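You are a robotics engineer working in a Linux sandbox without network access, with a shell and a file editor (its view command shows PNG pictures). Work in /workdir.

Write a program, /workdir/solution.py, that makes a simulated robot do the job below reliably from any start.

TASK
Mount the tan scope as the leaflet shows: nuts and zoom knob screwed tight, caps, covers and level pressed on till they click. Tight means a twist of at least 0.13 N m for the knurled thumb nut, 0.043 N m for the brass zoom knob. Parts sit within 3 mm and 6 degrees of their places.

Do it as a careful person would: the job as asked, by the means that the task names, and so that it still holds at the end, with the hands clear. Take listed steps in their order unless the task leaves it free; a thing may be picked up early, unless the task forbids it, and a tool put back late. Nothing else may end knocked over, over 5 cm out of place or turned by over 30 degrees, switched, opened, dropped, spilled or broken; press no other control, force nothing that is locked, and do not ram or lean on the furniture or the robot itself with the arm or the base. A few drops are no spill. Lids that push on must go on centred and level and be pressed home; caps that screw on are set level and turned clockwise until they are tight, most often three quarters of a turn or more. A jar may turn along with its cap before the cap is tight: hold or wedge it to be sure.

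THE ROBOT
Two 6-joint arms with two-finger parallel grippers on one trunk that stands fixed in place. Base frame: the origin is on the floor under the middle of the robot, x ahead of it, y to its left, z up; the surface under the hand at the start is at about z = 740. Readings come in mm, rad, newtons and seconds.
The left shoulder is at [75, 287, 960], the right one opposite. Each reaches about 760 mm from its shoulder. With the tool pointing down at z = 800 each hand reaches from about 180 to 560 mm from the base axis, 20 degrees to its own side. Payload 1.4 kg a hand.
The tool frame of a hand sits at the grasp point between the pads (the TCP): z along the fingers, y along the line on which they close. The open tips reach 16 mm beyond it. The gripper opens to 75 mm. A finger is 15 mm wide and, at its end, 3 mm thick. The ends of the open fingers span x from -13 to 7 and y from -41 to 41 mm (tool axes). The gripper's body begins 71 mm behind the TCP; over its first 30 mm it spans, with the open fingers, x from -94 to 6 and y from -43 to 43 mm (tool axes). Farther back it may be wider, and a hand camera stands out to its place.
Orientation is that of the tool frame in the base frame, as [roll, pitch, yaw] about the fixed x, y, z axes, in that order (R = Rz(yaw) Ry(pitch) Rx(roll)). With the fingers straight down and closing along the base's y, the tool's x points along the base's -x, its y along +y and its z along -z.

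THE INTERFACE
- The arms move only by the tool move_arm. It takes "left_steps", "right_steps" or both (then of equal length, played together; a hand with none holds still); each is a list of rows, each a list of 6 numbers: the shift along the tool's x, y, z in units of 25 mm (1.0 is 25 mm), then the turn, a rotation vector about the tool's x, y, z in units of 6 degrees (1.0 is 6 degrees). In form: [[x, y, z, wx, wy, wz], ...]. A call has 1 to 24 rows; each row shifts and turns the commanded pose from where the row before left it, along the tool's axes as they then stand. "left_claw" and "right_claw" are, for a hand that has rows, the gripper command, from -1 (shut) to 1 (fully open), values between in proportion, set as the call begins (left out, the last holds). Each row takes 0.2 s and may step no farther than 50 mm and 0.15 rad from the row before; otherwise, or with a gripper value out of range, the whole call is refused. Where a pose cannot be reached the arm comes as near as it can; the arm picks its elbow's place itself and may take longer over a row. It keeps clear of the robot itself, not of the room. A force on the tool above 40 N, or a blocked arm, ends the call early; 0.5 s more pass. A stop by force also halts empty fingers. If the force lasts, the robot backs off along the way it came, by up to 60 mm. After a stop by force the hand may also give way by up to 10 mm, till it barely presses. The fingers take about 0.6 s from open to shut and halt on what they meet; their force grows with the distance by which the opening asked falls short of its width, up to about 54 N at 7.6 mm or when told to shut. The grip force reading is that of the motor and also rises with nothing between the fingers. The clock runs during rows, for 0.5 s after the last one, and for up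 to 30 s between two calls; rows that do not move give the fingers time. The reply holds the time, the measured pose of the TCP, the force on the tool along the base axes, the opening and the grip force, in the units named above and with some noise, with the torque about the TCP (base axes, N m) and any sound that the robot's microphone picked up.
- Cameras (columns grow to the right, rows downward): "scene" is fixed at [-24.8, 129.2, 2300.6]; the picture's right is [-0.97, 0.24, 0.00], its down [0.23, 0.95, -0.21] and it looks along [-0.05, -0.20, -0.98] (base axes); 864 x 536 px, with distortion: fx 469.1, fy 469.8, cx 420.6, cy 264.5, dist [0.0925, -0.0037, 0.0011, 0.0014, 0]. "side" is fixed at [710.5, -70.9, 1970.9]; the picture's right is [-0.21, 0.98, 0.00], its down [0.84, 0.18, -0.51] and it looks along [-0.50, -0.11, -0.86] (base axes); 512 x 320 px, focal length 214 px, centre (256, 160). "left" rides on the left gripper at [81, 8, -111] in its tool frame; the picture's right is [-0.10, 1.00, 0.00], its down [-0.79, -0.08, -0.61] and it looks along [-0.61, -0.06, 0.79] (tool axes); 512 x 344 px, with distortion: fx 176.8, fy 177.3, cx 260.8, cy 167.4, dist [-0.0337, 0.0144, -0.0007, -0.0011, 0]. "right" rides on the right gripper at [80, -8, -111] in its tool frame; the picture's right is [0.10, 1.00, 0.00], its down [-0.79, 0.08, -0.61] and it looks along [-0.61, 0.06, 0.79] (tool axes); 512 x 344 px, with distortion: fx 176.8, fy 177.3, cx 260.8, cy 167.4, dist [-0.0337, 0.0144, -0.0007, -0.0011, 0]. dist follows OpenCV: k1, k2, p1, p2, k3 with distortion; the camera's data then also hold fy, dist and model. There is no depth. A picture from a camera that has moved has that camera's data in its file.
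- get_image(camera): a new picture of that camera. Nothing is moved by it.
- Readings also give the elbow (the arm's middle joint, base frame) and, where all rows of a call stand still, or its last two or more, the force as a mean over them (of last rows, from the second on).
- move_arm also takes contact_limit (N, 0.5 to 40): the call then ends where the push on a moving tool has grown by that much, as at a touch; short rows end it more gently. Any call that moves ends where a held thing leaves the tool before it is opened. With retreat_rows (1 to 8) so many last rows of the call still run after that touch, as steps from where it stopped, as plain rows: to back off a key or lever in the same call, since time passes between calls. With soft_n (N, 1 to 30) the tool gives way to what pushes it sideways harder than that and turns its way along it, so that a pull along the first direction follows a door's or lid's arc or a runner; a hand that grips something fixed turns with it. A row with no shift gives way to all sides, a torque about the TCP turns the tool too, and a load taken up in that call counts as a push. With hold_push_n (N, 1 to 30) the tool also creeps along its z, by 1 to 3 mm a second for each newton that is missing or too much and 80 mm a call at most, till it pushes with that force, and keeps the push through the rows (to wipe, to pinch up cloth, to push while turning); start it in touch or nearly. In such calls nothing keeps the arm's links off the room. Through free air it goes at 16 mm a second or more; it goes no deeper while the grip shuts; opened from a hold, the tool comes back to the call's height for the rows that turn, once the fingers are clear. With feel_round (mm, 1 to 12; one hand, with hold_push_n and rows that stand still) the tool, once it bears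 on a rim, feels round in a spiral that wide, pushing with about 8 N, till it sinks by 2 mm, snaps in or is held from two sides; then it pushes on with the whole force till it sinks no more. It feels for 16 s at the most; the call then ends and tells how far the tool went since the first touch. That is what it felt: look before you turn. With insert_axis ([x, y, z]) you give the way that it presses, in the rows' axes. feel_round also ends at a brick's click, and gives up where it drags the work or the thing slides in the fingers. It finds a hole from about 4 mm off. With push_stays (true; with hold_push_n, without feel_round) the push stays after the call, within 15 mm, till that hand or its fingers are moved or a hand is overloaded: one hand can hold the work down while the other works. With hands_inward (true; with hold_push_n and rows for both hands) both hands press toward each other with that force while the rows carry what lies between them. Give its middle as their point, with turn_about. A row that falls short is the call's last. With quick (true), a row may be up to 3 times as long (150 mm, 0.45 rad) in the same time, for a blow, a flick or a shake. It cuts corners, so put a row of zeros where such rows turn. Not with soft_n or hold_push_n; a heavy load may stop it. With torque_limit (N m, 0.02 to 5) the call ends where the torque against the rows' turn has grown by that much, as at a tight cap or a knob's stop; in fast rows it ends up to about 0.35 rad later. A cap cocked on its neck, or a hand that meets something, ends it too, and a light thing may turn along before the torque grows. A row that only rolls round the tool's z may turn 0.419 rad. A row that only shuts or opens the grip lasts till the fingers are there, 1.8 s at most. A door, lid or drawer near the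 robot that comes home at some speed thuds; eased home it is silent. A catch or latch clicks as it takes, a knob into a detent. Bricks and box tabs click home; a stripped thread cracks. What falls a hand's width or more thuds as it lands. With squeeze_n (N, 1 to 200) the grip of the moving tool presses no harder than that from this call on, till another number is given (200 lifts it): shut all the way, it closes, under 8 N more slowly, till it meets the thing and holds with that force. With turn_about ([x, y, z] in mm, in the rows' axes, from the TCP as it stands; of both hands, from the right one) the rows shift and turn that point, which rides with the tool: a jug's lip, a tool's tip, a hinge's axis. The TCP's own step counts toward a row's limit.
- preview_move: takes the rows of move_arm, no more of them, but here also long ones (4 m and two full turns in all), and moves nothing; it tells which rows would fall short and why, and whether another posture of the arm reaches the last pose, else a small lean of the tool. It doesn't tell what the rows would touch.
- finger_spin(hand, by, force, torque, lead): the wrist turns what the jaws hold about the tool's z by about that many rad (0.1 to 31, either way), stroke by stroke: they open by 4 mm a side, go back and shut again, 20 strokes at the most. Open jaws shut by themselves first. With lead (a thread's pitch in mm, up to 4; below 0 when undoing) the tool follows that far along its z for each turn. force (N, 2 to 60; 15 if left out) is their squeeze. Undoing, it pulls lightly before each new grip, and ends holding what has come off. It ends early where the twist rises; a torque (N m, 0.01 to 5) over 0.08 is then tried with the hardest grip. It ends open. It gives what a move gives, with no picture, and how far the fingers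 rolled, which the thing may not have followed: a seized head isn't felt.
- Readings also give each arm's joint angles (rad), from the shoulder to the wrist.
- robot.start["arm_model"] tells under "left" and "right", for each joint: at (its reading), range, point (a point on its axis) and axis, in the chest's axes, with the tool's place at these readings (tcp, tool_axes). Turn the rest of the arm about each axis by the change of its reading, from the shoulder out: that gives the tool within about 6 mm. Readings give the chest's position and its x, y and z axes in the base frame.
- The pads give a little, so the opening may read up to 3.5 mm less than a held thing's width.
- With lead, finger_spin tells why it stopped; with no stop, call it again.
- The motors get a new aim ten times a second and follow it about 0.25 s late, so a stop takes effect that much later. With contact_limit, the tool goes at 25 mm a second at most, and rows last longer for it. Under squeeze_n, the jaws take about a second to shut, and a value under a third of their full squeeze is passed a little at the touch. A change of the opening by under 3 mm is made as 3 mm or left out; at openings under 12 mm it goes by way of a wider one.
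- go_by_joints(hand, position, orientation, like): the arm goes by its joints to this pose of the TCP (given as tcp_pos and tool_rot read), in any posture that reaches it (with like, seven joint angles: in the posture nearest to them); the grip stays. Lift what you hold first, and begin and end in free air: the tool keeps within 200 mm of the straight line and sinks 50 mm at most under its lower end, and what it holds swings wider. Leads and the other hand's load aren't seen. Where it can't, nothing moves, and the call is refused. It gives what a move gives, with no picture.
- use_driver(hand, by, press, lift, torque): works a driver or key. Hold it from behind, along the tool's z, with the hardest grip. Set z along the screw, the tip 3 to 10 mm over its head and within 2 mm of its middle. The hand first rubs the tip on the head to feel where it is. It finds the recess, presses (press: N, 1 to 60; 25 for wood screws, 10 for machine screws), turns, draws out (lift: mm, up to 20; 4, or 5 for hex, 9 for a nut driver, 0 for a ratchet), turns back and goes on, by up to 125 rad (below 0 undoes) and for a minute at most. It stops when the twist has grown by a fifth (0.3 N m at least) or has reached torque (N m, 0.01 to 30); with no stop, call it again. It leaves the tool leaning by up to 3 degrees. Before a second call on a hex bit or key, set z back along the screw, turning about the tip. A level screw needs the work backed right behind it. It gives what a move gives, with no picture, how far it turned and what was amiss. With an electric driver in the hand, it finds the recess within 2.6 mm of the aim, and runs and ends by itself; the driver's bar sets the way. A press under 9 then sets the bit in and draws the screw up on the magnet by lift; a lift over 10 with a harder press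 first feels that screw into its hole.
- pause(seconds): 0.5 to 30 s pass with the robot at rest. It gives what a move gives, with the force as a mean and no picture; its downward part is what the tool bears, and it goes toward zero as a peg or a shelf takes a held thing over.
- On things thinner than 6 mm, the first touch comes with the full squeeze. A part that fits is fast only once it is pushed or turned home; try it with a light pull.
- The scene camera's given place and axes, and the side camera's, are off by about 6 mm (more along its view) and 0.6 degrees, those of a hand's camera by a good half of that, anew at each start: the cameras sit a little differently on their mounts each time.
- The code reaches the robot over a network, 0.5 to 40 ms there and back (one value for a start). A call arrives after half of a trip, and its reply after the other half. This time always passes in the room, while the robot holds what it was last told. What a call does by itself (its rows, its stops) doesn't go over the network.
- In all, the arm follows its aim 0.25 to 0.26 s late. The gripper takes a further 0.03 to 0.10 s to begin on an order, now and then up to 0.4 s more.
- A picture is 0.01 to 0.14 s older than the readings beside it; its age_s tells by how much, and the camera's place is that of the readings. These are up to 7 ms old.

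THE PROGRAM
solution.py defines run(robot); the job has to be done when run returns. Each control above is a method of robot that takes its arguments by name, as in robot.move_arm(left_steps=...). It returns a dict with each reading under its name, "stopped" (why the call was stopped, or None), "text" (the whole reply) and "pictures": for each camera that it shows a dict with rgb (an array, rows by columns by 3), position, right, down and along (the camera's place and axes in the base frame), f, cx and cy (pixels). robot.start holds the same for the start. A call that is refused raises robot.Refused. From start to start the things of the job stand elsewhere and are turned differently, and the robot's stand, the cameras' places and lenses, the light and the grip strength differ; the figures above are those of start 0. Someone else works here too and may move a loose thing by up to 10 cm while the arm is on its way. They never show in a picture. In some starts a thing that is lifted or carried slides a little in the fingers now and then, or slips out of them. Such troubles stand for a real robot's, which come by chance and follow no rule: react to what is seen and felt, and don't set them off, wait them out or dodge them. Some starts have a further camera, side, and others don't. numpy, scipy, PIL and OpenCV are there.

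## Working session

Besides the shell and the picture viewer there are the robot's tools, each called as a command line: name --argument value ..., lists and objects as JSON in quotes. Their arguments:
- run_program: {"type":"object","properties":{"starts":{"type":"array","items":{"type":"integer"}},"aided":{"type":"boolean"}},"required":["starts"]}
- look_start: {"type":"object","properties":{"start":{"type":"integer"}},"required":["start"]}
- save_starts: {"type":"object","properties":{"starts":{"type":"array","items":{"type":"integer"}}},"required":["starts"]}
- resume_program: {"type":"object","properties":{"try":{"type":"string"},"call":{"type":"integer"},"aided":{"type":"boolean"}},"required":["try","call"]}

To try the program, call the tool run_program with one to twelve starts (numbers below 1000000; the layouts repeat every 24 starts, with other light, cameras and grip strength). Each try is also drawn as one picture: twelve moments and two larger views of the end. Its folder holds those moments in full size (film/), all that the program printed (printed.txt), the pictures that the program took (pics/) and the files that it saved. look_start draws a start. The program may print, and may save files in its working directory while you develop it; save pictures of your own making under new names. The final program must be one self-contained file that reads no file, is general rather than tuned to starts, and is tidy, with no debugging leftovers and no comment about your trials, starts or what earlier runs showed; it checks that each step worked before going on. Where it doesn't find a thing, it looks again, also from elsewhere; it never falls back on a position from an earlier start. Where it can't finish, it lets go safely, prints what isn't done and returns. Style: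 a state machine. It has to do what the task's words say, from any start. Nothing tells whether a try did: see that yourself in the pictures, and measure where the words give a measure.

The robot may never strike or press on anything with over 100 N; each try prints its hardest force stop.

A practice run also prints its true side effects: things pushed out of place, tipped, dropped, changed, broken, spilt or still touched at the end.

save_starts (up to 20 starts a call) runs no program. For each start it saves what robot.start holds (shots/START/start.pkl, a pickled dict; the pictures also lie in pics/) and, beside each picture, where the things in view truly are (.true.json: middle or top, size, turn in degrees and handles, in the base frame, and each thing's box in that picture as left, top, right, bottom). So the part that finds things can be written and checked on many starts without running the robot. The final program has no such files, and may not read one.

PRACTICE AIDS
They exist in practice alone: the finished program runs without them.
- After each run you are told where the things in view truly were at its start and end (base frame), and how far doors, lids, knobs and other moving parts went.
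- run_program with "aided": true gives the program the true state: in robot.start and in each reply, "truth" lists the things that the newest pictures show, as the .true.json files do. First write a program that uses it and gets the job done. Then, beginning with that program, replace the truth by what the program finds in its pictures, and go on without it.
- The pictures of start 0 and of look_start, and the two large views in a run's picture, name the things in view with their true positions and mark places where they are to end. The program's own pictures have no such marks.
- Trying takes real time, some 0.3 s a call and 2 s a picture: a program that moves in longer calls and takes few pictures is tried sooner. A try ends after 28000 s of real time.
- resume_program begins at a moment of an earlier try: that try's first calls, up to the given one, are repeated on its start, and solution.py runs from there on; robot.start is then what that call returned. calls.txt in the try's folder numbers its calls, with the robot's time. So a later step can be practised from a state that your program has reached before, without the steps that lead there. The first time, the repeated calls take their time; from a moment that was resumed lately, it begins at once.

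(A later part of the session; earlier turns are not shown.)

```bash
cd /workdir && cat src/h_world.py src/i_search.py
```

```text
# ---------------------------------------------------------------------------
# The scene: looking at it and keeping clear of it
# ---------------------------------------------------------------------------

TABLE_TOP = 740.0
LYING = spreads((2, 2, 0.6), (1.5, 1.5, 8))
PROPPED = spreads((3, 3, 4), (10, 10, 8))
PART_KINDS = ["scope", "red strap", "plain strap", "nut", "nut", "nut", "nut", "knob",
              "large cap", "small cap", "big cover", "small cover", "level"]


def fingertips_only(edges):
    return (edges.local[:, 2] > -38) & (edges.local[:, 0] > -30) & (edges.outward != 0)


class World:
    def __init__(self, robot):
        self.belief = belief = Belief()
        self.arms = [Arm(robot, belief, side) for side in ("left", "right")]
        self.board = Body(belief, "board", spread=spreads(0, 0))
        self.table = Body(belief, "table", self.board, spreads(0, 0))
        self.stands = Body(belief, "stands", self.board, spreads((0.5, 0.5, 0.2), 0.03))
        self.jig = Body(belief, "jig", self.board, spreads((1, 1, 0.2), (0.1, 0.1, 0.3)))
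        self.fixtures = [self.board, self.table, self.stands, self.jig]
        self.parts = [Body(belief, kind) for kind in PART_KINDS]

    def part(self, kind):
        return next(part for part in self.parts if part.kind == kind)

    def other(self, arm):
        return self.arms[arm is self.arms[0]]

    def bodies(self):
        return [body for body in self.fixtures + self.parts + [arm.hand for arm in self.arms] if body.found]

    def resting(self):
        """The parts that have been found and aren't in a hand."""
        return [part for part in self.parts if part.found and not isinstance(part.parent, Hand)]

    def on_board(self, body):
        return inverse(self.board.pose) @ body.pose

    def scene(self, arm):
        """Each body's mesh and its pose before an arm's camera."""
        eye = inverse(arm.camera.pose)
        return [(body.mesh, eye @ body.pose) for body in self.bodies()]

    def locate_board(self, pictures):
        """Lays one picture of each hand flat on the table and slides the board's outline over their green."""
        cell, top = 6.0, TABLE_TOP + BOARD_THICKNESS
        places = np.moveaxis(np.mgrid[40:820:cell, -800:800:cell, top:top + 1], 0, -1)[:, :, 0]
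        green = np.zeros(places.shape[:2], np.float32)
        for arm, picture in zip(self.arms, pictures):
            flat = flatten(apply(inverse(arm.camera.pose), places))
            pixels = picture.pixels(flat)
            tones = tone(picture.sample(picture.opponent, pixels))
            seen = picture.inside(pixels) & (np.abs(flat) < 1.8).all(-1) & (tones[..., 0] > math.log(80))
            green += np.clip((0.04 - tones[..., 1]) / 0.06, -1, 1) * seen
        half = np.rint(BOARD_HALF / cell).astype(int) + 8
        offsets = np.moveaxis(np.mgrid[-half[0]:half[0] + 1, -half[1]:half[1] + 1], 0, -1) * cell
        best = 0.0
        for yaw in range(-9, 10, 3):
            beyond = (np.abs(offsets @ rot(Z, yaw)[:2, :2]) - BOARD_HALF).max(-1)
            scores = cv2.matchTemplate(green, np.float32((beyond < 0) - 0.7 * (np.abs(beyond - 20) < 20)), cv2.TM_CCORR)
            if scores.max() > best:
                best = scores.max()
                middle = places[tuple(np.unravel_index(scores.argmax(), scores.shape) + half)]
                self.board.set(None, pose(middle, rot(Z, yaw)), spreads((22, 22, 2), (0.1, 0.1, 2.5)))
        return best * cell ** 2 > BOARD_HALF.prod()

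    def picture(self, arm, picture):
        """A new picture with the colour cast taken out, by the board's green."""
        picture = picture or arm.picture()
        pixels = np.mgrid[4:picture.width:9, 4:picture.height:9].reshape(2, -1).T
        material = cast(self.scene(arm), picture.flat(pixels))[2]
        colours = picture.rgb[pixels[:, 1], pixels[:, 0]][material == MATERIAL["green"]]
        colours = colours[(colours[:, 1] > 0.97 * colours.max(1)) & (colours[:, 1] > 45)]
        if len(colours) > 60:
            arm.gain = np.array(LOOKS["green"][0]) / np.median(colours, 0)
        picture.balance(np.ones(3) if arm.gain is None else arm.gain)
        return picture

    def fit(self, arm, picture, group, jolt=None):
        """Fits bodies to a picture as one; a jolt is further doubt of the first, along its parent's axes."""
        bodies, body = self.bodies(), group[0]
        doubt = body.doubt_against(arm.camera) + self.bias(arm, body)
        if jolt is not None:
            axes = both(arm.camera.pose).T @ both(body.parent.pose if body.parent else np.eye(4))
            doubt = doubt + axes @ np.diag(jolt ** 2) @ axes.T
        return Fit(picture, self.scene(arm), [bodies.index(member) for member in group], doubt,
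                   fingertips_only if body.kind == "hand" else None)

    def bias(self, arm, body):
        """The covariance of what a fit gets wrong however long the outline is."""
        place = apply(inverse(arm.camera.pose), body.pose[:3, 3])
        sight, distance = unit(place), norm(place)
        size = 2 * body.mesh.radius * 177 / distance
        result = np.diag(spreads(0.05 + distance / 1000, 0.1 + 8 / body.mesh.radius) ** 2)
        result[:3, :3] += np.outer(sight, sight) * (distance * (0.002 + 0.35 / size)) ** 2
        return result

    def learn(self, arm, body, fit, extra=None):
        bias = self.bias(arm, body) + (0 if extra is None else np.diag(extra ** 2))
        soften = np.linalg.inv(np.eye(6) + fit.information @ bias)
        self.belief.learn(body.motion_against(arm.camera), soften @ fit.information, soften @ fit.pull)

    def jolt_of(self, body):
        """How far a body may have been moved unnoticed."""
        if body is self.board:
            return spreads((4, 4, 0.1), (0.02, 0.02, 0.6))
        if body is self.jig:
            return spreads((4, 4, 0.1), (0.05, 0.05, 3))
        if isinstance(body.parent, Hand):
            return spreads((2.5, 0.3, 2.5), (1, 8, 1))
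        return spreads((2.5, 2.5, 1.5), (3, 3, 5))

    def look(self, arm, watch=(), picture=None):
        """Takes a picture and corrects the belief by it. Watched bodies may have been jolted."""
        picture = self.picture(arm, picture)
        if np.trace(self.board.doubt_against(arm.camera)[3:, 3:]) > (1.2 * DEG) ** 2:
            standing = [part for part in self.resting() if part.parent is self.board]
            fit = self.fit(arm, picture, [self.board, self.stands, self.jig] + standing)
            if fit.share > 0.2:
                self.learn(arm, self.board, fit, spreads(1.0, 0.3))
        fits = {}
        for body in [self.jig, self.board, self.stands] + self.resting() + [arm.held or arm.hand]:
            fit = self.fit(arm, picture, [body])
            if fit.share < 0.62 and fit.amount > 15 and body in (self.jig, self.board, arm.held, *watch):
                wide = self.fit(arm, picture, [body], self.jolt_of(body))
                if wide.amount > 15 and wide.share > max(1.2 * fit.share + 0.05, 0.35):
                    body.loosen(self.jolt_of(body))
                    fit = wide
            if fit.share > 0.25 and fit.amount > 10:
                self.learn(arm, body, fit)
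            fits[body] = fit
        return View(self, arm, picture, fits)

    def floor_at(self, point):
        """The height of what a thing would lie on at this point of the board's frame."""
        if (np.abs(apply(inverse(self.jig.local), point)[:2]) < (45, 100)).all():
            return PLATE_TOP
        return 0.0 if (np.abs(point[:2]) < BOARD_HALF).all() else -BOARD_THICKNESS

    def lie_of(self, mesh, local):
        """How freely a loose part may lie: over an edge it can be propped up at any slant."""
        floors = {self.floor_at(point) for point in apply(local, box_corners(*zip(mesh.hull.low, mesh.hull.high)))}
        return LYING if len(floors) == 1 else PROPPED


class View:
    """A picture with each body's fit, and the places that the board and the hands had before its camera."""

    def __init__(self, world, arm, picture, fits):
        self.picture, self.fits = picture, fits
        self.eye = inverse(arm.camera.pose) @ world.board.pose
        self.moving = [(body.mesh, inverse(arm.camera.pose) @ body.pose)
                       for other in world.arms for body in (other.hand, other.held) if body]
        self.sightings = {}


class Clearance:
    """Measures how far the hand stays from what stands on the table now, and from some (mesh, pose) pairs."""

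    def __init__(self, world, without=(), besides=()):
        things = [(body.mesh, body.pose) for body in [world.stands, world.jig] + world.resting() if body not in without]
        self.things = np.vstack([apply(frame, mesh.cloud) for mesh, frame in things + list(besides)])
        self.points = np.vstack([self.things, apply(world.board.pose, BOARD_RIM)]).T.copy()
        self.to_board = inverse(world.board.pose)

    def over_floor(self, corners, tools):
        """How far each corner is from the board and the table, at one tool pose or a stack of them."""
        frames = self.to_board @ tools
        x, y, z = np.moveaxis(frames[..., :3, :3] @ corners.T + frames[..., :3, 3:], -2, 0)
        beside = np.maximum(np.abs(x) - BOARD_HALF[0], np.abs(y) - BOARD_HALF[1])
        return np.minimum(z + BOARD_THICKNESS, np.maximum(z, beside))

    def gaps(self, hulls, tool, limits):
        """Each hull's distance from the table and the things on it, up to its limit."""
        corners = [hull.corners for hull in hulls]
        every, starts = np.vstack(corners), np.cumsum([0] + [len(part) for part in corners[:-1]])
        floors = np.minimum.reduceat(self.over_floor(every, tool), starts)
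        extent, undo = apply(tool, every), inverse(tool)
        near = undo[:3, :3] @ within(self.points, extent.min(0) - 25, extent.max(0) + 25) + undo[:3, 3:]
        return np.minimum(floors, [hull.distance(near, limit) for hull, limit in zip(hulls, limits)])

    def of(self, hulls, tool):
        return self.gaps(hulls, tool, [25.0] * len(hulls)).min()

    def of_hand(self, hulls, tool):
        """The fingertips' clearance; the rest of the hand needs more, so its clearance counts less."""
        return (self.gaps(hulls, tool, 8 * HULL_MARGINS) / HULL_MARGINS).min()

    def overhang(self, tool):
        """How far the hand reaches out over the board's far side and ends, where other things may stand."""
        corners = apply(self.to_board @ tool, np.vstack([hull.corners for hull in hand_hulls(40, 40)]))
        far = corners[:, 0] - 0.3 * corners[:, 2] - BOARD_HALF[0]
        ends = np.abs(corners[:, 1]) - 0.5 * corners[:, 2] - BOARD_HALF[1]
        return max(far.max(), ends.max(), 0.0)


# ---------------------------------------------------------------------------
# Finding parts: whatever the known scene doesn't explain is matched against their shapes
# ---------------------------------------------------------------------------

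# How the board's stands hold some of the parts. These are only the first guesses to be tested.
ON_STANDS = {
    "scope": pose((110, 215, 34.4)),
    "knob": pose((-20, -370, 24)),
    "small cap": pose((-70, 281, 14), rot(Y, -90)),
    "big cover": pose((-74, -164, 29), rot(X, 90)),
    "small cover": pose((-59, 364, 23.6), rot(X, -90)),
}
STANDING = spreads((2, 2, 0.5), (1, 1, 2))


class Sighting:
    """A part of some kind at a pose on the board, and how well that explains a picture."""

    def __init__(self, kind, local, spread, score=0.0, area=0.0, share=0.0):
        self.kind, self.local, self.spread, self.area, self.share = kind, local, spread, area, share
        self.quality = score / max(area, 1)
        self.merit = score * (0.5 + share) * usualness(SHAPES[kind], local)
        self.convincing = area > 45 and self.quality + share > 0.72 and min(self.quality, share) > 0.2

    @property
    def middle(self):
        return apply(self.local, SHAPES[self.kind].centre)


class Search:
    """One view, set against the scene without some of its parts."""

    def __init__(self, world, view, without=()):
        self.world, self.picture, self.eye = world, view.picture, view.eye
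        picture = view.picture
        self.tones = tone(picture.opponent)
        self.flat = picture.flat(np.moveaxis(np.mgrid[:picture.height, :picture.width][::-1], 0, -1))
        self.scene = [(body.mesh, self.eye @ world.on_board(body))
                      for body in world.fixtures + world.resting() if body not in without] + view.moving
        coarse = self.flat[::2, ::2]
        self.depth, owner, material = (
            np.kron(value.reshape(coarse.shape[:2]), np.ones((2, 2), int))[:picture.height, :picture.width]
            for value in cast(self.scene, coarse.reshape(-1, 2))[:3])
        self.background = np.full(material.shape, -np.inf)
        for index in np.unique(material):
            near = grown(material == index, 2)
            self.background[near] = np.maximum(self.background[near], likelihood(self.tones[near], index))
        self.on_table = (owner >= 0) & (owner < len(world.fixtures))
        self.places = apply(inverse(self.eye), rays_of(self.flat) * np.minimum(self.depth, 1e4)[..., None])
        self.odds = functools.cache(self.odds_of)

    def odds_of(self, material):
        """For each pixel, from -1 to 1: whether it looks more like this material than like the scene."""
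        rival = np.maximum(self.background, likelihood(tone(PALETTE)[material], material) - 4.5)
        return np.float32(np.clip((likelihood(self.tones, material) - rival) / 2.5, -1, 1))

    def any_odds(self, mesh):
        return np.max([self.odds(material) for material in mesh.colours], 0)

    def window(self, mesh, local):
        """The rows and columns that the mesh covers, with a margin."""
        pixels = self.picture.pixels(flatten(apply(self.eye @ local, mesh.vertices)))
        low = np.clip(pixels.min(0) - 5, 0, 1e4).astype(int)
        high = np.clip(pixels.max(0) + 6, 0, 1e4).astype(int)
        stride = 1 + int(mesh.radius * self.picture.focal[0] / norm(apply(self.eye @ local, mesh.centre)) / 36)
        return slice(low[1], high[1], stride), slice(low[0], high[0], stride)

    def stamp(self, mesh, local, window):
        """The mesh's depth and material at each pixel of a window."""
        flat = self.flat[window]
        depth, _, material, _ = cast([(mesh, self.eye @ local)], flat.reshape(-1, 2))
        return depth.reshape(flat.shape[:2]), material.reshape(flat.shape[:2])

    def judge(self, kind, local, spread):
        """Fits the part's outline near a pose, then counts the pixels for and against it."""
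        mesh = SHAPES[kind]
        doubt = both(self.eye) @ np.diag(spread ** 2) @ both(self.eye).T
        fit = Fit(self.picture, self.scene + [(mesh, self.eye @ local)], [len(self.scene)], doubt)
        local = inverse(self.eye) @ fit.motion() @ self.eye @ local
        window = self.window(mesh, local)
        if not self.flat[window].size or (self.eye @ local)[2, 3] < 40:
            return Sighting(kind, local, spread)
        depth, material = self.stamp(mesh, local, window)
        seen = depth < self.depth[window] + 2
        score = sum(self.odds(index)[window][seen & (material == index)].sum() for index in np.unique(material))
        ring = grown(seen, 3) & ~grown(seen, 1)
        score -= 0.7 * np.maximum(self.any_odds(mesh)[window][ring], 0).sum()
        cell = window[0].step ** 2
        return Sighting(kind, local, spread, score * cell, seen.sum() * cell, fit.share)

    def blobs(self, mesh, region):
        """Masks of unexplained patches that have the mesh's colours and about its size."""
        odd = (cv2.blur(self.any_odds(mesh), (3, 3)) > 0) & self.on_table
        count, labels = cv2.connectedComponents(cv2.morphologyEx(np.uint8(odd), cv2.MORPH_OPEN, np.ones((3, 3))))
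        areas = np.bincount(labels[labels > 0], (self.depth[labels > 0] / self.picture.focal[0]) ** 2, count)
        sizes = np.sort(np.ptp(mesh.vertices, axis=0))
        fitting = (areas > 0.25 * sizes[0] * sizes[1]) & (areas < 6 * sizes[1] * sizes[2])
        masks = [labels == label for label in np.flatnonzero(fitting)]
        return [mask for mask in masks if region(np.median(self.places[mask], 0))]

    def point_at(self, pixel, height):
        """Where a pixel's ray passes a height above the board."""
        camera, ray = inverse(self.eye)[:3, 3], rays_of(self.picture.flat(pixel)) @ self.eye[:3, :3]
        return camera + ray * (height - camera[2]) / ray[2]

    def slide(self, mesh, local, reach):
        """Slides the mesh's image about by some pixels. Gives the best score, its shift and the image's area."""
        window = self.window(mesh, local)
        material, stride = self.stamp(mesh, local, window)[1], window[0].step
        if not material.any():
            return 0, np.zeros(2), 1
        slack = stride * math.ceil(reach / stride)
        rows, columns = (np.clip(part.start - slack + stride * np.arange(size + 2 * slack // stride), 0, limit - 1)
                         for part, size, limit in zip(window, material.shape, self.depth.shape))
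        scores = sum(cv2.matchTemplate(self.odds(index)[np.ix_(rows, columns)], np.float32(material == index), cv2.TM_CCORR)
                     for index in np.unique(material[material > 0]))
        shift = np.array(np.unravel_index(scores.argmax(), scores.shape)[::-1]) * stride - slack
        return scores.max() * stride ** 2, shift, np.count_nonzero(material) * stride ** 2

    def guesses(self, mesh, blob):
        """The best few ways to lay the mesh over a blob."""
        pixels = np.argwhere(blob)[:, ::-1]
        floor = self.world.floor_at(np.median(self.places[blob], 0))
        results = []
        for rest in mesh.rests:
            middle = apply(rest, mesh.centre)
            place = self.point_at(pixels.mean(0), floor + middle[2])
            step = 360 / np.clip(round(mesh.radius), 16, 72)
            for yaw in np.arange(0, 360 / len(mesh.spins) if abs(rest[2, 2]) > 0.99 else 360, step):
                local = pose(place, rot(Z, yaw)) @ pose(-middle) @ rest
                score, shift, area = self.slide(mesh, local, 2 + np.ptp(pixels, axis=0).max() / 3)
                if score > 0.15 * area:
                    results.append((score * usualness(mesh, local), local, place, shift))
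        best = []
        results.sort(key=lambda result: -result[0])
        for score, local, place, shift in results:
            if score > 0.75 * results[0][0] and all(mesh.turn_between(local, other) > 40 for other in best):
                best.append(shifted(local, self.point_at(pixels.mean(0) + shift, place[2]) - place))
        return best[:3]

    def sightings(self, kind, region):
        """The convincing sightings of one kind of part within a region of the board's frame."""
        mesh = SHAPES[kind]
        found = [self.judge(kind, local, self.world.lie_of(mesh, local))
                 for blob in self.blobs(mesh, region) for local in self.guesses(mesh, blob)]
        return [sighting for sighting in found if sighting.convincing]


def usualness(mesh, local):
    """Most parts stand upright and nuts lie flat; another attitude has to fit clearly better."""
    usual = 90 if mesh is SHAPES["nut"] else 0
    return 1.0 if abs(angle_between(local[:3, 2], Z) - usual) < 9 else 0.8


def work_area(place):
    return (np.abs(place[:2] - (20, 0)) < BOARD_HALF + (68, 50)).all()


def adopt(world, sightings):
    """Gives missing parts the places of the best sightings, as far as those are free."""
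    for sighting in sorted(sightings, key=lambda sighting: -sighting.merit):
        part = next((part for part in world.parts if part.kind == sighting.kind and not part.found), None)
        if part and not any(overlap(part.mesh, sighting.local, other.mesh, world.on_board(other))
                            for other in world.resting()):
            part.set(world.board, sighting.local, sighting.spread)
            part.found = True


def overlap(mesh, frame, other, other_frame):
    """Whether two shapes would take up much the same room."""
    if norm(apply(frame, mesh.centre) - apply(other_frame, other.centre)) > mesh.radius + other.radius:
        return False
    if mesh.radius > other.radius:
        return overlap(other, other_frame, mesh, frame)
    points = apply(inverse(other_frame) @ frame, mesh.cloud)
    return (other.hull.gaps(points.T) < 1).mean() > 0.2


def discover(world, views, parts):
    """Looks for these parts afresh in some views: first on their stands, then anywhere in the work area."""
    def missing():
        return sorted({part.kind for part in parts if not part.found})

    for part in parts:
        part.found = part.found and part.kind in ON_STANDS
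    for view in views:
        kinds = [kind for kind in missing() if kind in ON_STANDS]
        search = kinds and not view.sightings and Search(world, view)
        sightings = [search.judge(kind, ON_STANDS[kind], STANDING) for kind in kinds if search]
        adopt(world, [sighting for sighting in sightings if sighting.convincing])
    for view in views:
        kinds = [kind for kind in missing() if kind not in view.sightings]
        search = kinds and Search(world, view)
        view.sightings.update({kind: search.sightings(kind, work_area) for kind in kinds})
    adopt(world, [sighting for view in views for kind in missing() for sighting in view.sightings[kind]])
    return not missing()


def confirm(world, view, part):
    """Whether a close view shows the part as it is believed to lie. If not, the part takes
    the place that fits better, or counts as lost."""
    search, local = Search(world, view, [part]), world.on_board(part)
    here = search.judge(part.kind, local, spreads(0.7, 1.5))
    reach = 0.6 * part.mesh.radius + 8 if here.convincing else 150
    rivals = search.sightings(part.kind, lambda place: norm((place - here.middle)[:2]) < reach + 25)
    rivals = [rival for rival in rivals if norm(rival.middle - here.middle) < reach]
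    if here.convincing and all(rival.merit < 1.12 * here.merit for rival in rivals):
        return True
    part.found = False
    adopt(world, rivals)
    return False


def grown(mask, pixels):
    return cv2.dilate(np.uint8(mask), np.ones((2 * pixels + 1,) * 2)) > 0
```

```bash
cd /workdir && cat src/j_plan.py src/k_kit.py; cat dev/harness.py dev/mk.sh dev/all.py
```

```text
# ---------------------------------------------------------------------------
# Planning: routes through free air, and grips that suit both ends of a move
# ---------------------------------------------------------------------------

BACK_OFF = 30.0


def joint_path(corners):
    """A finely sampled path along joint-space corners, with the corners rounded."""
    path = [corners[0]]
    for start, end in zip(corners, corners[1:]):
        count = math.ceil(np.abs(end - start) @ (500, 450, 350, 250, 150, 100) / 25)
        path += [start + (end - start) * k / count for k in range(1, count + 1)]
    path = np.array(path)
    for _ in range(3):
        path[1:-1] = (path[:-2] + 2 * path[1:-1] + path[2:]) / 4
    return path


def route(world, arm, goal, opening):
    """The lowest joint path to a tool pose that keeps the hand and its load clear."""
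    hulls = list(hand_hulls(*sorted((round(opening), round(arm.hand.opening)))))
    if arm.held:
        hulls.append(Hull(apply(arm.held.local, arm.held.mesh.vertices)))
    corners = np.vstack([hull.corners for hull in hulls])
    clearance = Clearance(world)
    ends = [(arm.links.joints, arm.tool), (arm.joints_for(goal), goal)]
    gaps = [clearance.of(hulls, tool) for _, tool in ends]

    def rise(joints, tool, height):
        lift = height - apply(clearance.to_board @ tool, corners)[:, 2].min()
        lifts = np.linspace(0, max(lift, 0), math.ceil(max(lift, 0) / 20) + 1)[1:]
        return [joints] + [np.clip(arm.joints_for(shifted(tool, Z * step)), LOWEST + 0.04, HIGHEST - 0.04)
                           for step in lifts]

    def lack(joints):
        tool = arm.tool_at(joints)
        need = min([22] + [gap - 3 + 0.1 * norm(tool[:3, 3] - end[:3, 3]) for gap, (_, end) in zip(gaps, ends)])
        return need - clearance.of(hulls, tool)

    lacks = []
    for height in (-50, 60, 100, 130, 160, 200, 250):
        path = joint_path(rise(*ends[0], height) + rise(*ends[1], height)[::-1])
        lacks.append((max([0] + [lack(joints) for joints in path[1:-1]]), height, path))
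        if lacks[-1][0] <= 0:
            break
    worst, _, path = min(lacks, key=lambda option: option[:2])
    if worst > 6:
        raise Trouble("no free way for the %s hand" % arm.side)
    return path


def reach_cost(arm, tools):
    """Grows towards the joints' limits; infinite out of reach and on the other arm's side."""
    room = room_in_joints(arm.joints_for(tools))
    wrists = tools[:, :3, 3] - tools[:, :3, :3] @ WRIST_TO_TCP
    own_side = np.minimum(tools[:, 1, 3] * arm.sign, wrists[:, 1] * arm.sign) > -230
    return np.where((room > 0.03) & own_side, 0.12 / np.maximum(room, 0.03), np.inf)


def vantage(world, target, distance):
    """An arm and a tool pose from which its camera sees a point from above, past the fingers."""
    yaws, leans = np.mgrid[-60:61:15, -15:41:5].reshape(2, -1)
    options = []
    for arm in world.arms:
        aim = pose(-arm.mount[:3, 3] - distance * (rot(Y, -17) @ Z))
        tools = np.array([pose(target, hand_axes(yaw, lean)) @ aim for yaw, lean in zip(yaws, leans)])
        costs = reach_cost(arm, tools) + np.abs(yaws) / 40 + np.abs(leans + 5) / 15 - arm.sign * target[1] / 200
        options += [(cost, arm, tool) for cost, tool in zip(costs, tools) if np.isfinite(cost)]
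    clearance = Clearance(world)
    for _, arm, tool in sorted(options, key=lambda option: option[0])[:20]:
        if clearance.of(hand_hulls(75, 75), tool) > 20:
            return arm, tool
    return None, None


class Grip:
    """A tool pose in a part's frame, with the part's width between the pads about a point of it."""

    def __init__(self, local, point, width, cost=0.0, play=13.0):
        self.local, self.point, self.width, self.cost = local, np.array(point, float), width, cost
        self.opening = min(width + play, WIDEST)
        self.hulls = hand_hulls(width, self.opening)
        self.corners = np.vstack([hull.corners for hull in self.hulls])

    def fits(self, mesh):
        """Whether only the pads touch the part."""
        points = apply(inverse(self.local), mesh.cloud).T
        return all(hull.distance(points, 8) > 3 * margin - 3.7 for hull, margin in zip(self.hulls, HULL_MARGINS))


def grip_at(point, closing, approach, width, depth, **details):
    """The point lies between the pads, 'depth' beyond the TCP."""
    axes = np.array([np.cross(closing, approach), closing, approach]).T
    return Grip(pose(np.asarray(point) - axes @ (-1, 0, depth), axes), point, width, **details)


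class Stance:
    """One way for a hand to be at a part: the part's frame, the tool's pose, and what it costs."""

    def __init__(self, frame, tool, cost):
        self.frame, self.tool, self.cost = frame, tool, cost


class Site:
    """A place where a part is taken or left: its equally good frames there, and the way up from them."""

    def __init__(self, clearance, frames, way_up=BACK_OFF * Z):
        self.clearance, self.frames, self.way_up = clearance, frames, way_up
        self.leasts, self.stances = {}, {}

    def tools(self, grip):
        """The part's frames, the tool's poses and their costs. The fingers should close level."""
        tools = self.frames @ grip.local
        return self.frames, tools, 8 * np.abs(tools[:, 2, 1])

    def passages(self, tools):
        """The other poses that the tool has to take here."""
        raised = tools.copy()
        raised[..., :3, 3] += self.way_up
        return [tools @ pose((0, 0, -BACK_OFF)), raised]

    def options(self, arm, grip):
        """As 'tools', with the cost of reaching them added."""
        frames, tools, costs = self.tools(grip)
        reach = reach_cost(arm, np.concatenate([tools] + self.passages(tools)))
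        above = self.clearance.over_floor(grip.corners, tools).min(1) > 1
        return frames, tools, np.where(above, costs + reach.reshape(-1, len(tools)).max(0), np.inf)

    def least(self, arm, grip):
        """A lower bound of the stance's cost."""
        if (arm, grip) not in self.leasts:
            self.leasts[arm, grip] = self.options(arm, grip)[2].min()
        return self.leasts[arm, grip]

    def stance(self, arm, grip):
        """The cheapest stance that is clear of everything, or None."""
        if (arm, grip) not in self.stances:
            self.stances[arm, grip] = self.best_stance(arm, grip)
        return self.stances[arm, grip]

    def best_stance(self, arm, grip):
        frames, tools, costs = self.options(arm, grip)
        best, bound = None, 20.0
        for index in np.argsort(costs):
            if costs[index] >= bound - 0.2:
                break
            gap = self.clearance.of_hand(grip.hulls, tools[index])
            for tool in self.passages(tools[index]):
                gap = min(gap, self.clearance.of_hand(grip.hulls, tool)) if gap > 1 else gap
            if gap > 1:
                cost = costs[index] + max(10 / gap - 1.5, 0) + self.clearance.overhang(tools[index]) / 25
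                if cost < bound:
                    best, bound = Stance(frames[index], tools[index], cost), cost
        return best


class Source(Site):
    """Where a part lies. A light one may be taken askew, and rights itself between the pads."""

    def __init__(self, clearance, part):
        super().__init__(clearance, part.pose @ part.mesh.spins)
        self.slants = [0] if part.mesh.round or part.kind == "scope" else [0, 7, -7, 14, -14, 21, -21, 28, -28]

    def tools(self, grip):
        frames, tools, costs = super().tools(grip)
        if len(self.slants) == 1:
            return frames, tools, costs
        slanted = []
        for slant, (frame, tool) in itertools.product(self.slants, zip(frames, tools)):
            point = apply(frame, grip.point)
            slanted.append(pose(point, rot(unit(np.cross(tool[:3, 1], Z)), slant)) @ pose(-point) @ tool)
        count = len(self.slants)
        return (np.tile(frames, (count, 1, 1)), np.array(slanted),
                np.tile(costs, count) + np.repeat(np.abs(self.slants) / 6, len(frames)))


class Seat(Site):
    """Where a step's part is to go."""

    def __init__(self, clearance, step, seat):
        super().__init__(clearance, seat @ SHAPES[step.kind].spins, (step.entry + 15) * seat[:3, 2])
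        self.step, self.seat = step, seat

    def tools(self, grip):
        drops = np.repeat(self.step.drops, len(self.frames))
        frames = np.tile(self.frames, (len(self.step.drops), 1, 1))
        tools = frames @ grip.local
        tools[:, :3, 3] += np.outer(drops, self.seat[:3, 2])
        lever = math.hypot(*grip.local[:2, 2]) if self.step.snaps else 0
        return frames, tools, (drops - drops[0]) / 5 + lever

    def passages(self, tools):
        twist = self.seat @ pose(rotation=rot(Z, -self.step.twist)) @ inverse(self.seat)
        return super().passages(tools) + ([twist @ tools] if self.step.twist else [])


def free_sites(world, part, clearance):
    """Ways to lay a part down again on some roomy spots of the board."""
    spots = np.mgrid[-120:91:15, -330:331:15, 0:1].reshape(3, -1).T
    places = apply(world.board.pose, spots)
    room = KDTree(clearance.things[:, :2]).query(places[:, :2])[0] - part.mesh.radius
    scores = np.minimum(room, 45) - np.abs(places[:, 0] - 360) / 12 - np.abs(np.abs(places[:, 1]) - 170) / 15
    chosen = []
    for index in np.argsort(-scores):
        if len(chosen) < 3 and room[index] > 15 and all(norm(spots[index] - spot) > 130 for spot in chosen):
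            chosen.append(spots[index])
    sites = []
    for spot, rest in itertools.product(chosen, part.mesh.rests):
        upright = rest[2, 2] > 0.999 and part.kind not in ("nut", "knob")
        if upright or abs(rest[2, 2]) < 0.04 and (part.mesh.round or abs(rest[2, 1]) > 0.999):
            middle = apply(rest, part.mesh.centre) * (1, 1, 0)
            for yaw in range(0, 360 // len(part.mesh.spins) if upright else 360, 30):
                frame = world.board.pose @ pose(spot, rot(Z, yaw)) @ pose(-middle) @ rest
                sites.append(Site(clearance, frame @ part.mesh.spins))
    return sites


class Move:
    """An arm takes a part with one grip at one site and leaves it at another."""

    def __init__(self, arm, grip, start, end):
        self.arm, self.grip, self.site = arm, grip, end
        self.take, self.leave = start.stance(arm, grip), start.stance(arm, grip) and end.stance(arm, grip)
        self.cost = grip.cost + self.take.cost + self.leave.cost if self.leave else math.inf


def plan_move(ways, start, end, bound=30.0):
    """The cheapest move by any of these (arm, grip) pairs, or None."""
    best = None
    leasts = [grip.cost + start.least(arm, grip) + end.least(arm, grip) for arm, grip in ways]
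    for index in np.argsort(leasts):
        if leasts[index] >= bound - 0.2:
            break
        move = Move(*ways[index], start, end)
        if move.cost < bound:
            best, bound = move, move.cost
    return best


def least_cost(ways, site, bound):
    """What the cheapest stance at a site costs, up to the bound."""
    for arm, grip in sorted(ways, key=lambda way: way[1].cost + site.least(*way)):
        if grip.cost + site.least(arm, grip) < bound and site.stance(arm, grip):
            bound = min(bound, grip.cost + site.stance(arm, grip).cost)
    return bound


def plan_detour(ways, start, stops, end, bound):
    """The first of the two moves by way of the best of the stops, at the cost of both, or None."""
    def handy(site):
        usable = [way for way in ways if site.least(*way) < bound and site.stance(*way)]
        return sorted(usable, key=lambda way: way[1].cost + site.stance(*way).cost)[:30]

    def least(usable, site, stop):
        return min([math.inf] + [grip.cost + site.stance(arm, grip).cost + stop.least(arm, grip) for arm, grip in usable])

    takes, gives, best = handy(start), handy(end), None
    leasts = [least(takes, start, stop) + least(gives, end, stop) for stop in stops]
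    for index in np.argsort(leasts)[:20]:
        first = leasts[index] < bound - 0.5 and plan_move(takes, start, stops[index], bound)
        second = first and plan_move(gives, stops[index], end, bound - first.cost)
        if second:
            first.cost += second.cost
            best, bound = first, first.cost
    return best


# ---------------------------------------------------------------------------
# The leaflet's steps, and the grips that suit each part
# ---------------------------------------------------------------------------

PITCH = 0.8


class Thread:
    """loose: how far above its seat the part stands before it is turned; top and width: of its head;
    snug and firm: the twists in N m that end the running down and the tightening."""

    def __init__(self, loose, top, width, snug, firm):
        self.loose, self.top, self.width, self.snug, self.firm = loose, top, width, snug, firm


class Step:
    """A part's seat in its host's frame. Above the seat, the part meets the host's rim at 'entry'
    and is surely in below 'inside'. It is let go at one of the 'drops'. A thread too short to
    be felt is tried by a 'twist' and a pull."""

    def __init__(self, name, kind, host, seat, entry, inside, drops=(0.0,), snaps=False, thread=None, twist=0):
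        self.name, self.kind, self.host, self.seat = name, kind, host, seat
        self.entry, self.inside, self.snaps, self.thread, self.twist = entry, inside, snaps, thread, twist
        self.drops = (thread.loose,) if thread else drops


NUT_THREAD = Thread(loose=4.7, top=14.5, width=20.4, snug=0.1, firm=0.27)
KNOB_THREAD = Thread(loose=4.0, top=17.0, width=14.0, snug=0.04, firm=0.085)
STEPS = [
    Step("scope", "scope", "jig", pose((0, 0, AXIS_HEIGHT)), 20, 3),
    Step("red strap", "red strap", "jig", pose((0, -STUD_Y, SADDLE_TOP)), 15.7, 12.5, drops=(4, 7, 10)),
    Step("plain strap", "plain strap", "jig", pose((0, STUD_Y, SADDLE_TOP)), 15.7, 12.5, drops=(4, 7, 10)),
    *(Step("%s %s nut" % (side, end), "nut", "jig", pose((x, y, SADDLE_TOP + EAR + 14.2)), 9.2, 7, thread=NUT_THREAD)
      for side, x in (("far", STUD_X), ("near", -STUD_X)) for end, y in (("right", -STUD_Y), ("left", STUD_Y))),
    Step("zoom knob", "knob", "scope", pose((0, BOSS_Y, 40)), 6.3, 9, thread=KNOB_THREAD, twist=50),
    Step("large cap", "large cap", "scope", pose((0, 0, 28.7)), 13.8, 9.5, snaps=True),
    Step("small cap", "small cap", "scope", pose((-28.7, 0, 0), rot(Y, -90)), 12, 8, snaps=True),
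    Step("big cover", "big cover", "scope", pose((0, -159, 0), rot(X, 90)), 13, 9, snaps=True),
    Step("small cover", "small cover", "scope", pose((0, 159, 0), rot(X, -90)), 13, 9, snaps=True),
    Step("level", "level", "red strap", pose((0, 0, SEAT_TOP - 8)), 8, 5, snaps=True),
]


def leaned(point, closing, width, leans, depths=(9, 11.5), cost=0.0, lean_cost=0.02, start=-Z, **details):
    """Grips from above the part, leaned about the closing line, with the camera on either side."""
    return [grip_at(point, sign * closing, rot(closing, lean) @ start, width, depth,
                    cost=cost + lean_cost * abs(lean) + 0.3 * (depth - depths[0]), **details)
            for lean in leans for sign in (1, -1) for depth in depths]


def round_grips(height, width, length, depths=(9, 11)):
    """Grips across a round part at some height of it, also for tight places, and grips from end to end."""
    rim = (-max(width / 2 - 7, 0), 0, 0)
    return (leaned((0, 0, height), Y, width, range(0, 181, 10), depths, lean_cost=0)
            + leaned((0, 0, height), Y, width, range(0, 181, 15), depths[-1:], cost=3, lean_cost=0, play=6)
            + leaned(rim, Z, length, [0], (9, 11.5), cost=2, start=X))


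@functools.cache
def grips_of(kind):
    slight, steep, sideways = range(0, 51, 10), range(0, 136, 15), range(-45, 46, 15)
    ends = leaned((0, 0, 4.5), X, 71.6, steep, (9, 12), cost=6, lean_cost=0)
    ears = [grip for x in (-28, 28) for grip in leaned((x, -1, EAR / 2), Z, EAR, sideways, (9,), cost=1, start=Y)]
    grips = {
        "scope": lambda: leaned((-6, 0, 0), X, 48.4, range(-40, 41, 10), (9,)) + [
            grip for angle in (0, 45, 90, 135)
            for grip in leaned((0, 0, 27), rot(Z, angle) @ X, 22, range(-30, 31, 10), (9,), cost=4)],
        "red strap": lambda: (leaned((0, 0, 22), Y, 19.6, slight) + ends + ears
                              + leaned((0, 0, 24.5), X, 21.6, steep, (10, 12), cost=1, lean_cost=0)),
        "plain strap": lambda: leaned((0, 0, 17.5), Y, 19.6, slight, (8,)) + ends + ears,
        "level": lambda: (leaned((0, 0, 15), Y, 15.2, slight, (10, 12))
                          + leaned((0, 0, 14), X, 29.2, steep, (10, 12), cost=0.5, lean_cost=0)
                          + leaned((0, -1, 14), Z, 12, sideways, (9, 11.5), cost=2, start=Y)),
        "nut": lambda: round_grips(8.7, 20.4, 29),
        "knob": lambda: round_grips(10, 14, 34, (9, 12)),
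        "large cap": lambda: round_grips(2.5, 33.8, 20),
        "small cap": lambda: round_grips(2.5, 28, 19.4),
        "big cover": lambda: round_grips(1, 58, 17.4, (8,)),
        "small cover": lambda: round_grips(1, 47.2, 17.4, (8,)),
    }[kind]()
    return [grip for grip in grips if grip.fits(SHAPES[kind])]


# development harness: logging, checkpoints, truth helpers
import pickle, sys, time, os, json, glob, traceback
np.set_printoptions(precision=2, suppress=True, linewidth=200)
LOGF=None
def log(*a):
    global LOGF
    if LOGF is None: LOGF=open('log.txt','a')
    print(*a,file=LOGF,flush=True)
class Rec:
    "wraps the robot: counts and stores calls"
    def __init__(s,robot,n=0): s.r=robot; s.start=robot.start; s.Refused=robot.Refused; s.n=n; s.truth=robot.start.get('truth'); s.f=open('calls.pkl','ab'); s.t=robot.start.get('time_s',0); s.put('start',{},robot.start)
    def put(s,name,kw,d):
        d=dict(d)
        if name=='start' and 'pictures' in d: d['pictures']={k:v for k,v in d['pictures'].items() if k in('left','right')}
        pickle.dump((s.n,name,kw,d),s.f); s.f.flush()
    def __getattr__(s,name):
        if name.startswith('__'): raise AttributeError(name)
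        def call(**kw):
            s.n+=1; d=getattr(s.r,name)(**kw); s.put(name,kw,d); s.t=d.get('time_s',s.t)
            if d.get('truth'): s.truth=d['truth']
            s.last=d
            return d
        return call
    def __reduce__(s): return (int,(s.n,))
def calls(run):
    f=open(glob.glob(f'/workdir/runs/{run}*/calls.pkl')[0],'rb'); out=[]
    while True:
        try: out.append(pickle.load(f))
        except EOFError: return out
import io
class _P(pickle.Pickler):
    def persistent_id(s,o):
        if isinstance(o,type) and o.__name__ in globals() and globals()[o.__name__] is o and o.__module__==__name__: return o.__name__
class _U(pickle.Unpickler):
    def persistent_load(s,p): return globals()[p]
def dumps(o): b=io.BytesIO(); _P(b).dump(o); return b.getvalue()
def loads(b): return _U(io.BytesIO(b)).load()
def checkpoint(rec,obj,tag):
    open(f'ck_{tag}.pkl','wb').write(dumps((rec.n,obj))); log('CK',tag,'call',rec.n,'t',rec.t)
def restore(robot,run,tag):
    n,obj=loads(open(glob.glob(f'/workdir/runs/{run}*/ck_{tag}.pkl')[0],'rb').read())
    rec=Rec(robot,n); w=getattr(obj,'world',obj)
    for a in w.arms: a.robot=rec
    return rec,obj
TN={'tan scope':'scope','plain ring strap':'plain strap','ring strap with red seat':'red strap','knurled thumb nut':'nut','red spirit level':'level','brass zoom knob':'knob','large turret cap':'large cap','small turret cap':'small cap','big lens cover':'big cover','small lens cover':'small cover'}
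def alltruth(start):
    seen={}
    for f in glob.glob(f'/workdir/shots/{start%24}/pics/*.true.json'):
        for t in json.load(open(f))['things']: seen[(t['name'],tuple(t['centre']))]=t
    return [seen[k] for k in sorted(seen)]
def truth_pose(t):
    n,c,yaw=TN.get(t['name']),np.array(t['centre']),t['yaw']
    if n=='scope': return pose([c[0]+.3,c[1]+.3,786.4])
    if n in('plain strap','red strap','level') and t['tilt']>60: return pose(c,rot(Z,yaw+90)@rot(X,90))@pose(-SHAPES[n].centre)
    if n=='large cap' and t['tilt']>60: return pose(c,rot(Z,yaw)@rot(X,90))
    if n=='plain strap': return pose(c-[0,0,10],rot(Z,yaw+90))
    if n=='red strap': return pose(c-[0,0,13.3],rot(Z,yaw+90))
    if n=='level': return pose(c-[0,0,9.3],rot(Z,yaw+90))
    if n in('knob','large cap'): return pose(c)
    if n=='small cap': return pose(c,rot(Y,-90))
    if n=='big cover': return pose(c,rot(X,90))
    if n=='small cover': return pose(c,rot(X,-90))
    if n=='nut': return pose(c+[0,0,.3],rot(Z,yaw+90)@rot(Y,90))
def seed(w,things):
    B=[t for t in things if t['name']=='green work board'][0]['centre']
    w.board.set(None,pose([B[0],B[1],752]),spreads((3,3,.5),.05))
    for t in things:
        k=TN.get(t['name'])
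        if k:
            p=next(p for p in w.parts if p.kind==k and not p.found); p.found=True
            p.set(w.board,inverse(w.board.pose)@truth_pose(t),spreads((1,1,.3),(.5,.5,2)))
def overlay(w,arm,pic,sc=2,crop=(0,0,512,250),g=.7):
    sn=w.scene(arm); E=Edges(pic,sn,[i for i,b in enumerate(w.bodies()) if b.kind!='table'],3,1.5 if sc>2 else 2.5)
    im=(255*(pic.rgb[crop[1]:crop[3],crop[0]:crop[2],::-1]/255)**g).astype(np.uint8); im=cv2.resize(im,None,fx=sc,fy=sc,interpolation=cv2.INTER_CUBIC)
    if len(E.flat):
        m,c=E.match(np.zeros(len(E.flat)),1.5)
        for p,cc,mm in zip((pic.pixels(E.flat)-crop[:2]+.5)*sc-.5,c,m): cv2.circle(im,(int(round(p[0])),int(round(p[1]))),0 if sc<4 else 1,(0,255,0) if cc>.3 and abs(mm)<.7 else (0,0,255),-1)
    return im[::-1,::-1].copy()
def grid(ims,cols,out='/tmp/m.png'):
    while len(ims)%cols: ims.append(ims[0]*0)
    cv2.imwrite(out,np.vstack([np.hstack(ims[i:i+cols]) for i in range(0,len(ims),cols)]))
def fitstr(fits): return ' '.join(f'{b.kind}:{f.share:.2f}/{f.amount:.0f}' for b,f in fits.items() if f.amount>0)
def tw(t): return '[%.1f %.1f %.1f|%.1f %.1f %.1f]'%(*t[:3],*(t[3:]/DEG))
def audit(w,T,B=None):
    "compare found parts with truth things"
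    if B is None: B=np.array([t['centre'] for t in T if t['name']=='green work board'][0],float); B[2]=752
    out=[]; used=set()
    for p in w.resting():
        L=w.on_board(p); c=apply(L,p.mesh.centre)
        ts=sorted([t for t in T if TN.get(t['name'])==p.kind],key=lambda t:norm(np.array(t['centre'])-B-c))
        d=norm(np.array(ts[0]['centre'])-B-c) if ts else 999; tilt=angle_between(L[:3,2],Z)
        if d>7 or (p.kind!='scope' and abs(tilt-ts[0]['tilt'])>14): out.append('BAD %s at %s d%.0f tilt %.0f/%s'%(p.kind,c.round(),d,tilt,ts and ts[0]['tilt']))
        if d<25: used.add(id(ts[0]))
    out+=['miss %s%s'%(TN[t['name']],(np.array(t['centre'])-B)[:2].astype(int)) for t in T if t['name'] in TN and id(t) not in used]
    return '; '.join(out)
#!/bin/bash
# mk.sh experiment.py : build solution.py from src + harness + experiment
cd /workdir; cat src/?_*.py dev/harness.py "$@" > solution.py; python3 -c "import ast;ast.parse(open('/workdir/solution.py').read())"
import glob
for _f in sorted(glob.glob('/workdir/src/?_*.py'))+['/workdir/dev/harness.py']: exec(compile(open(_f).read(),_f,'exec'))
```

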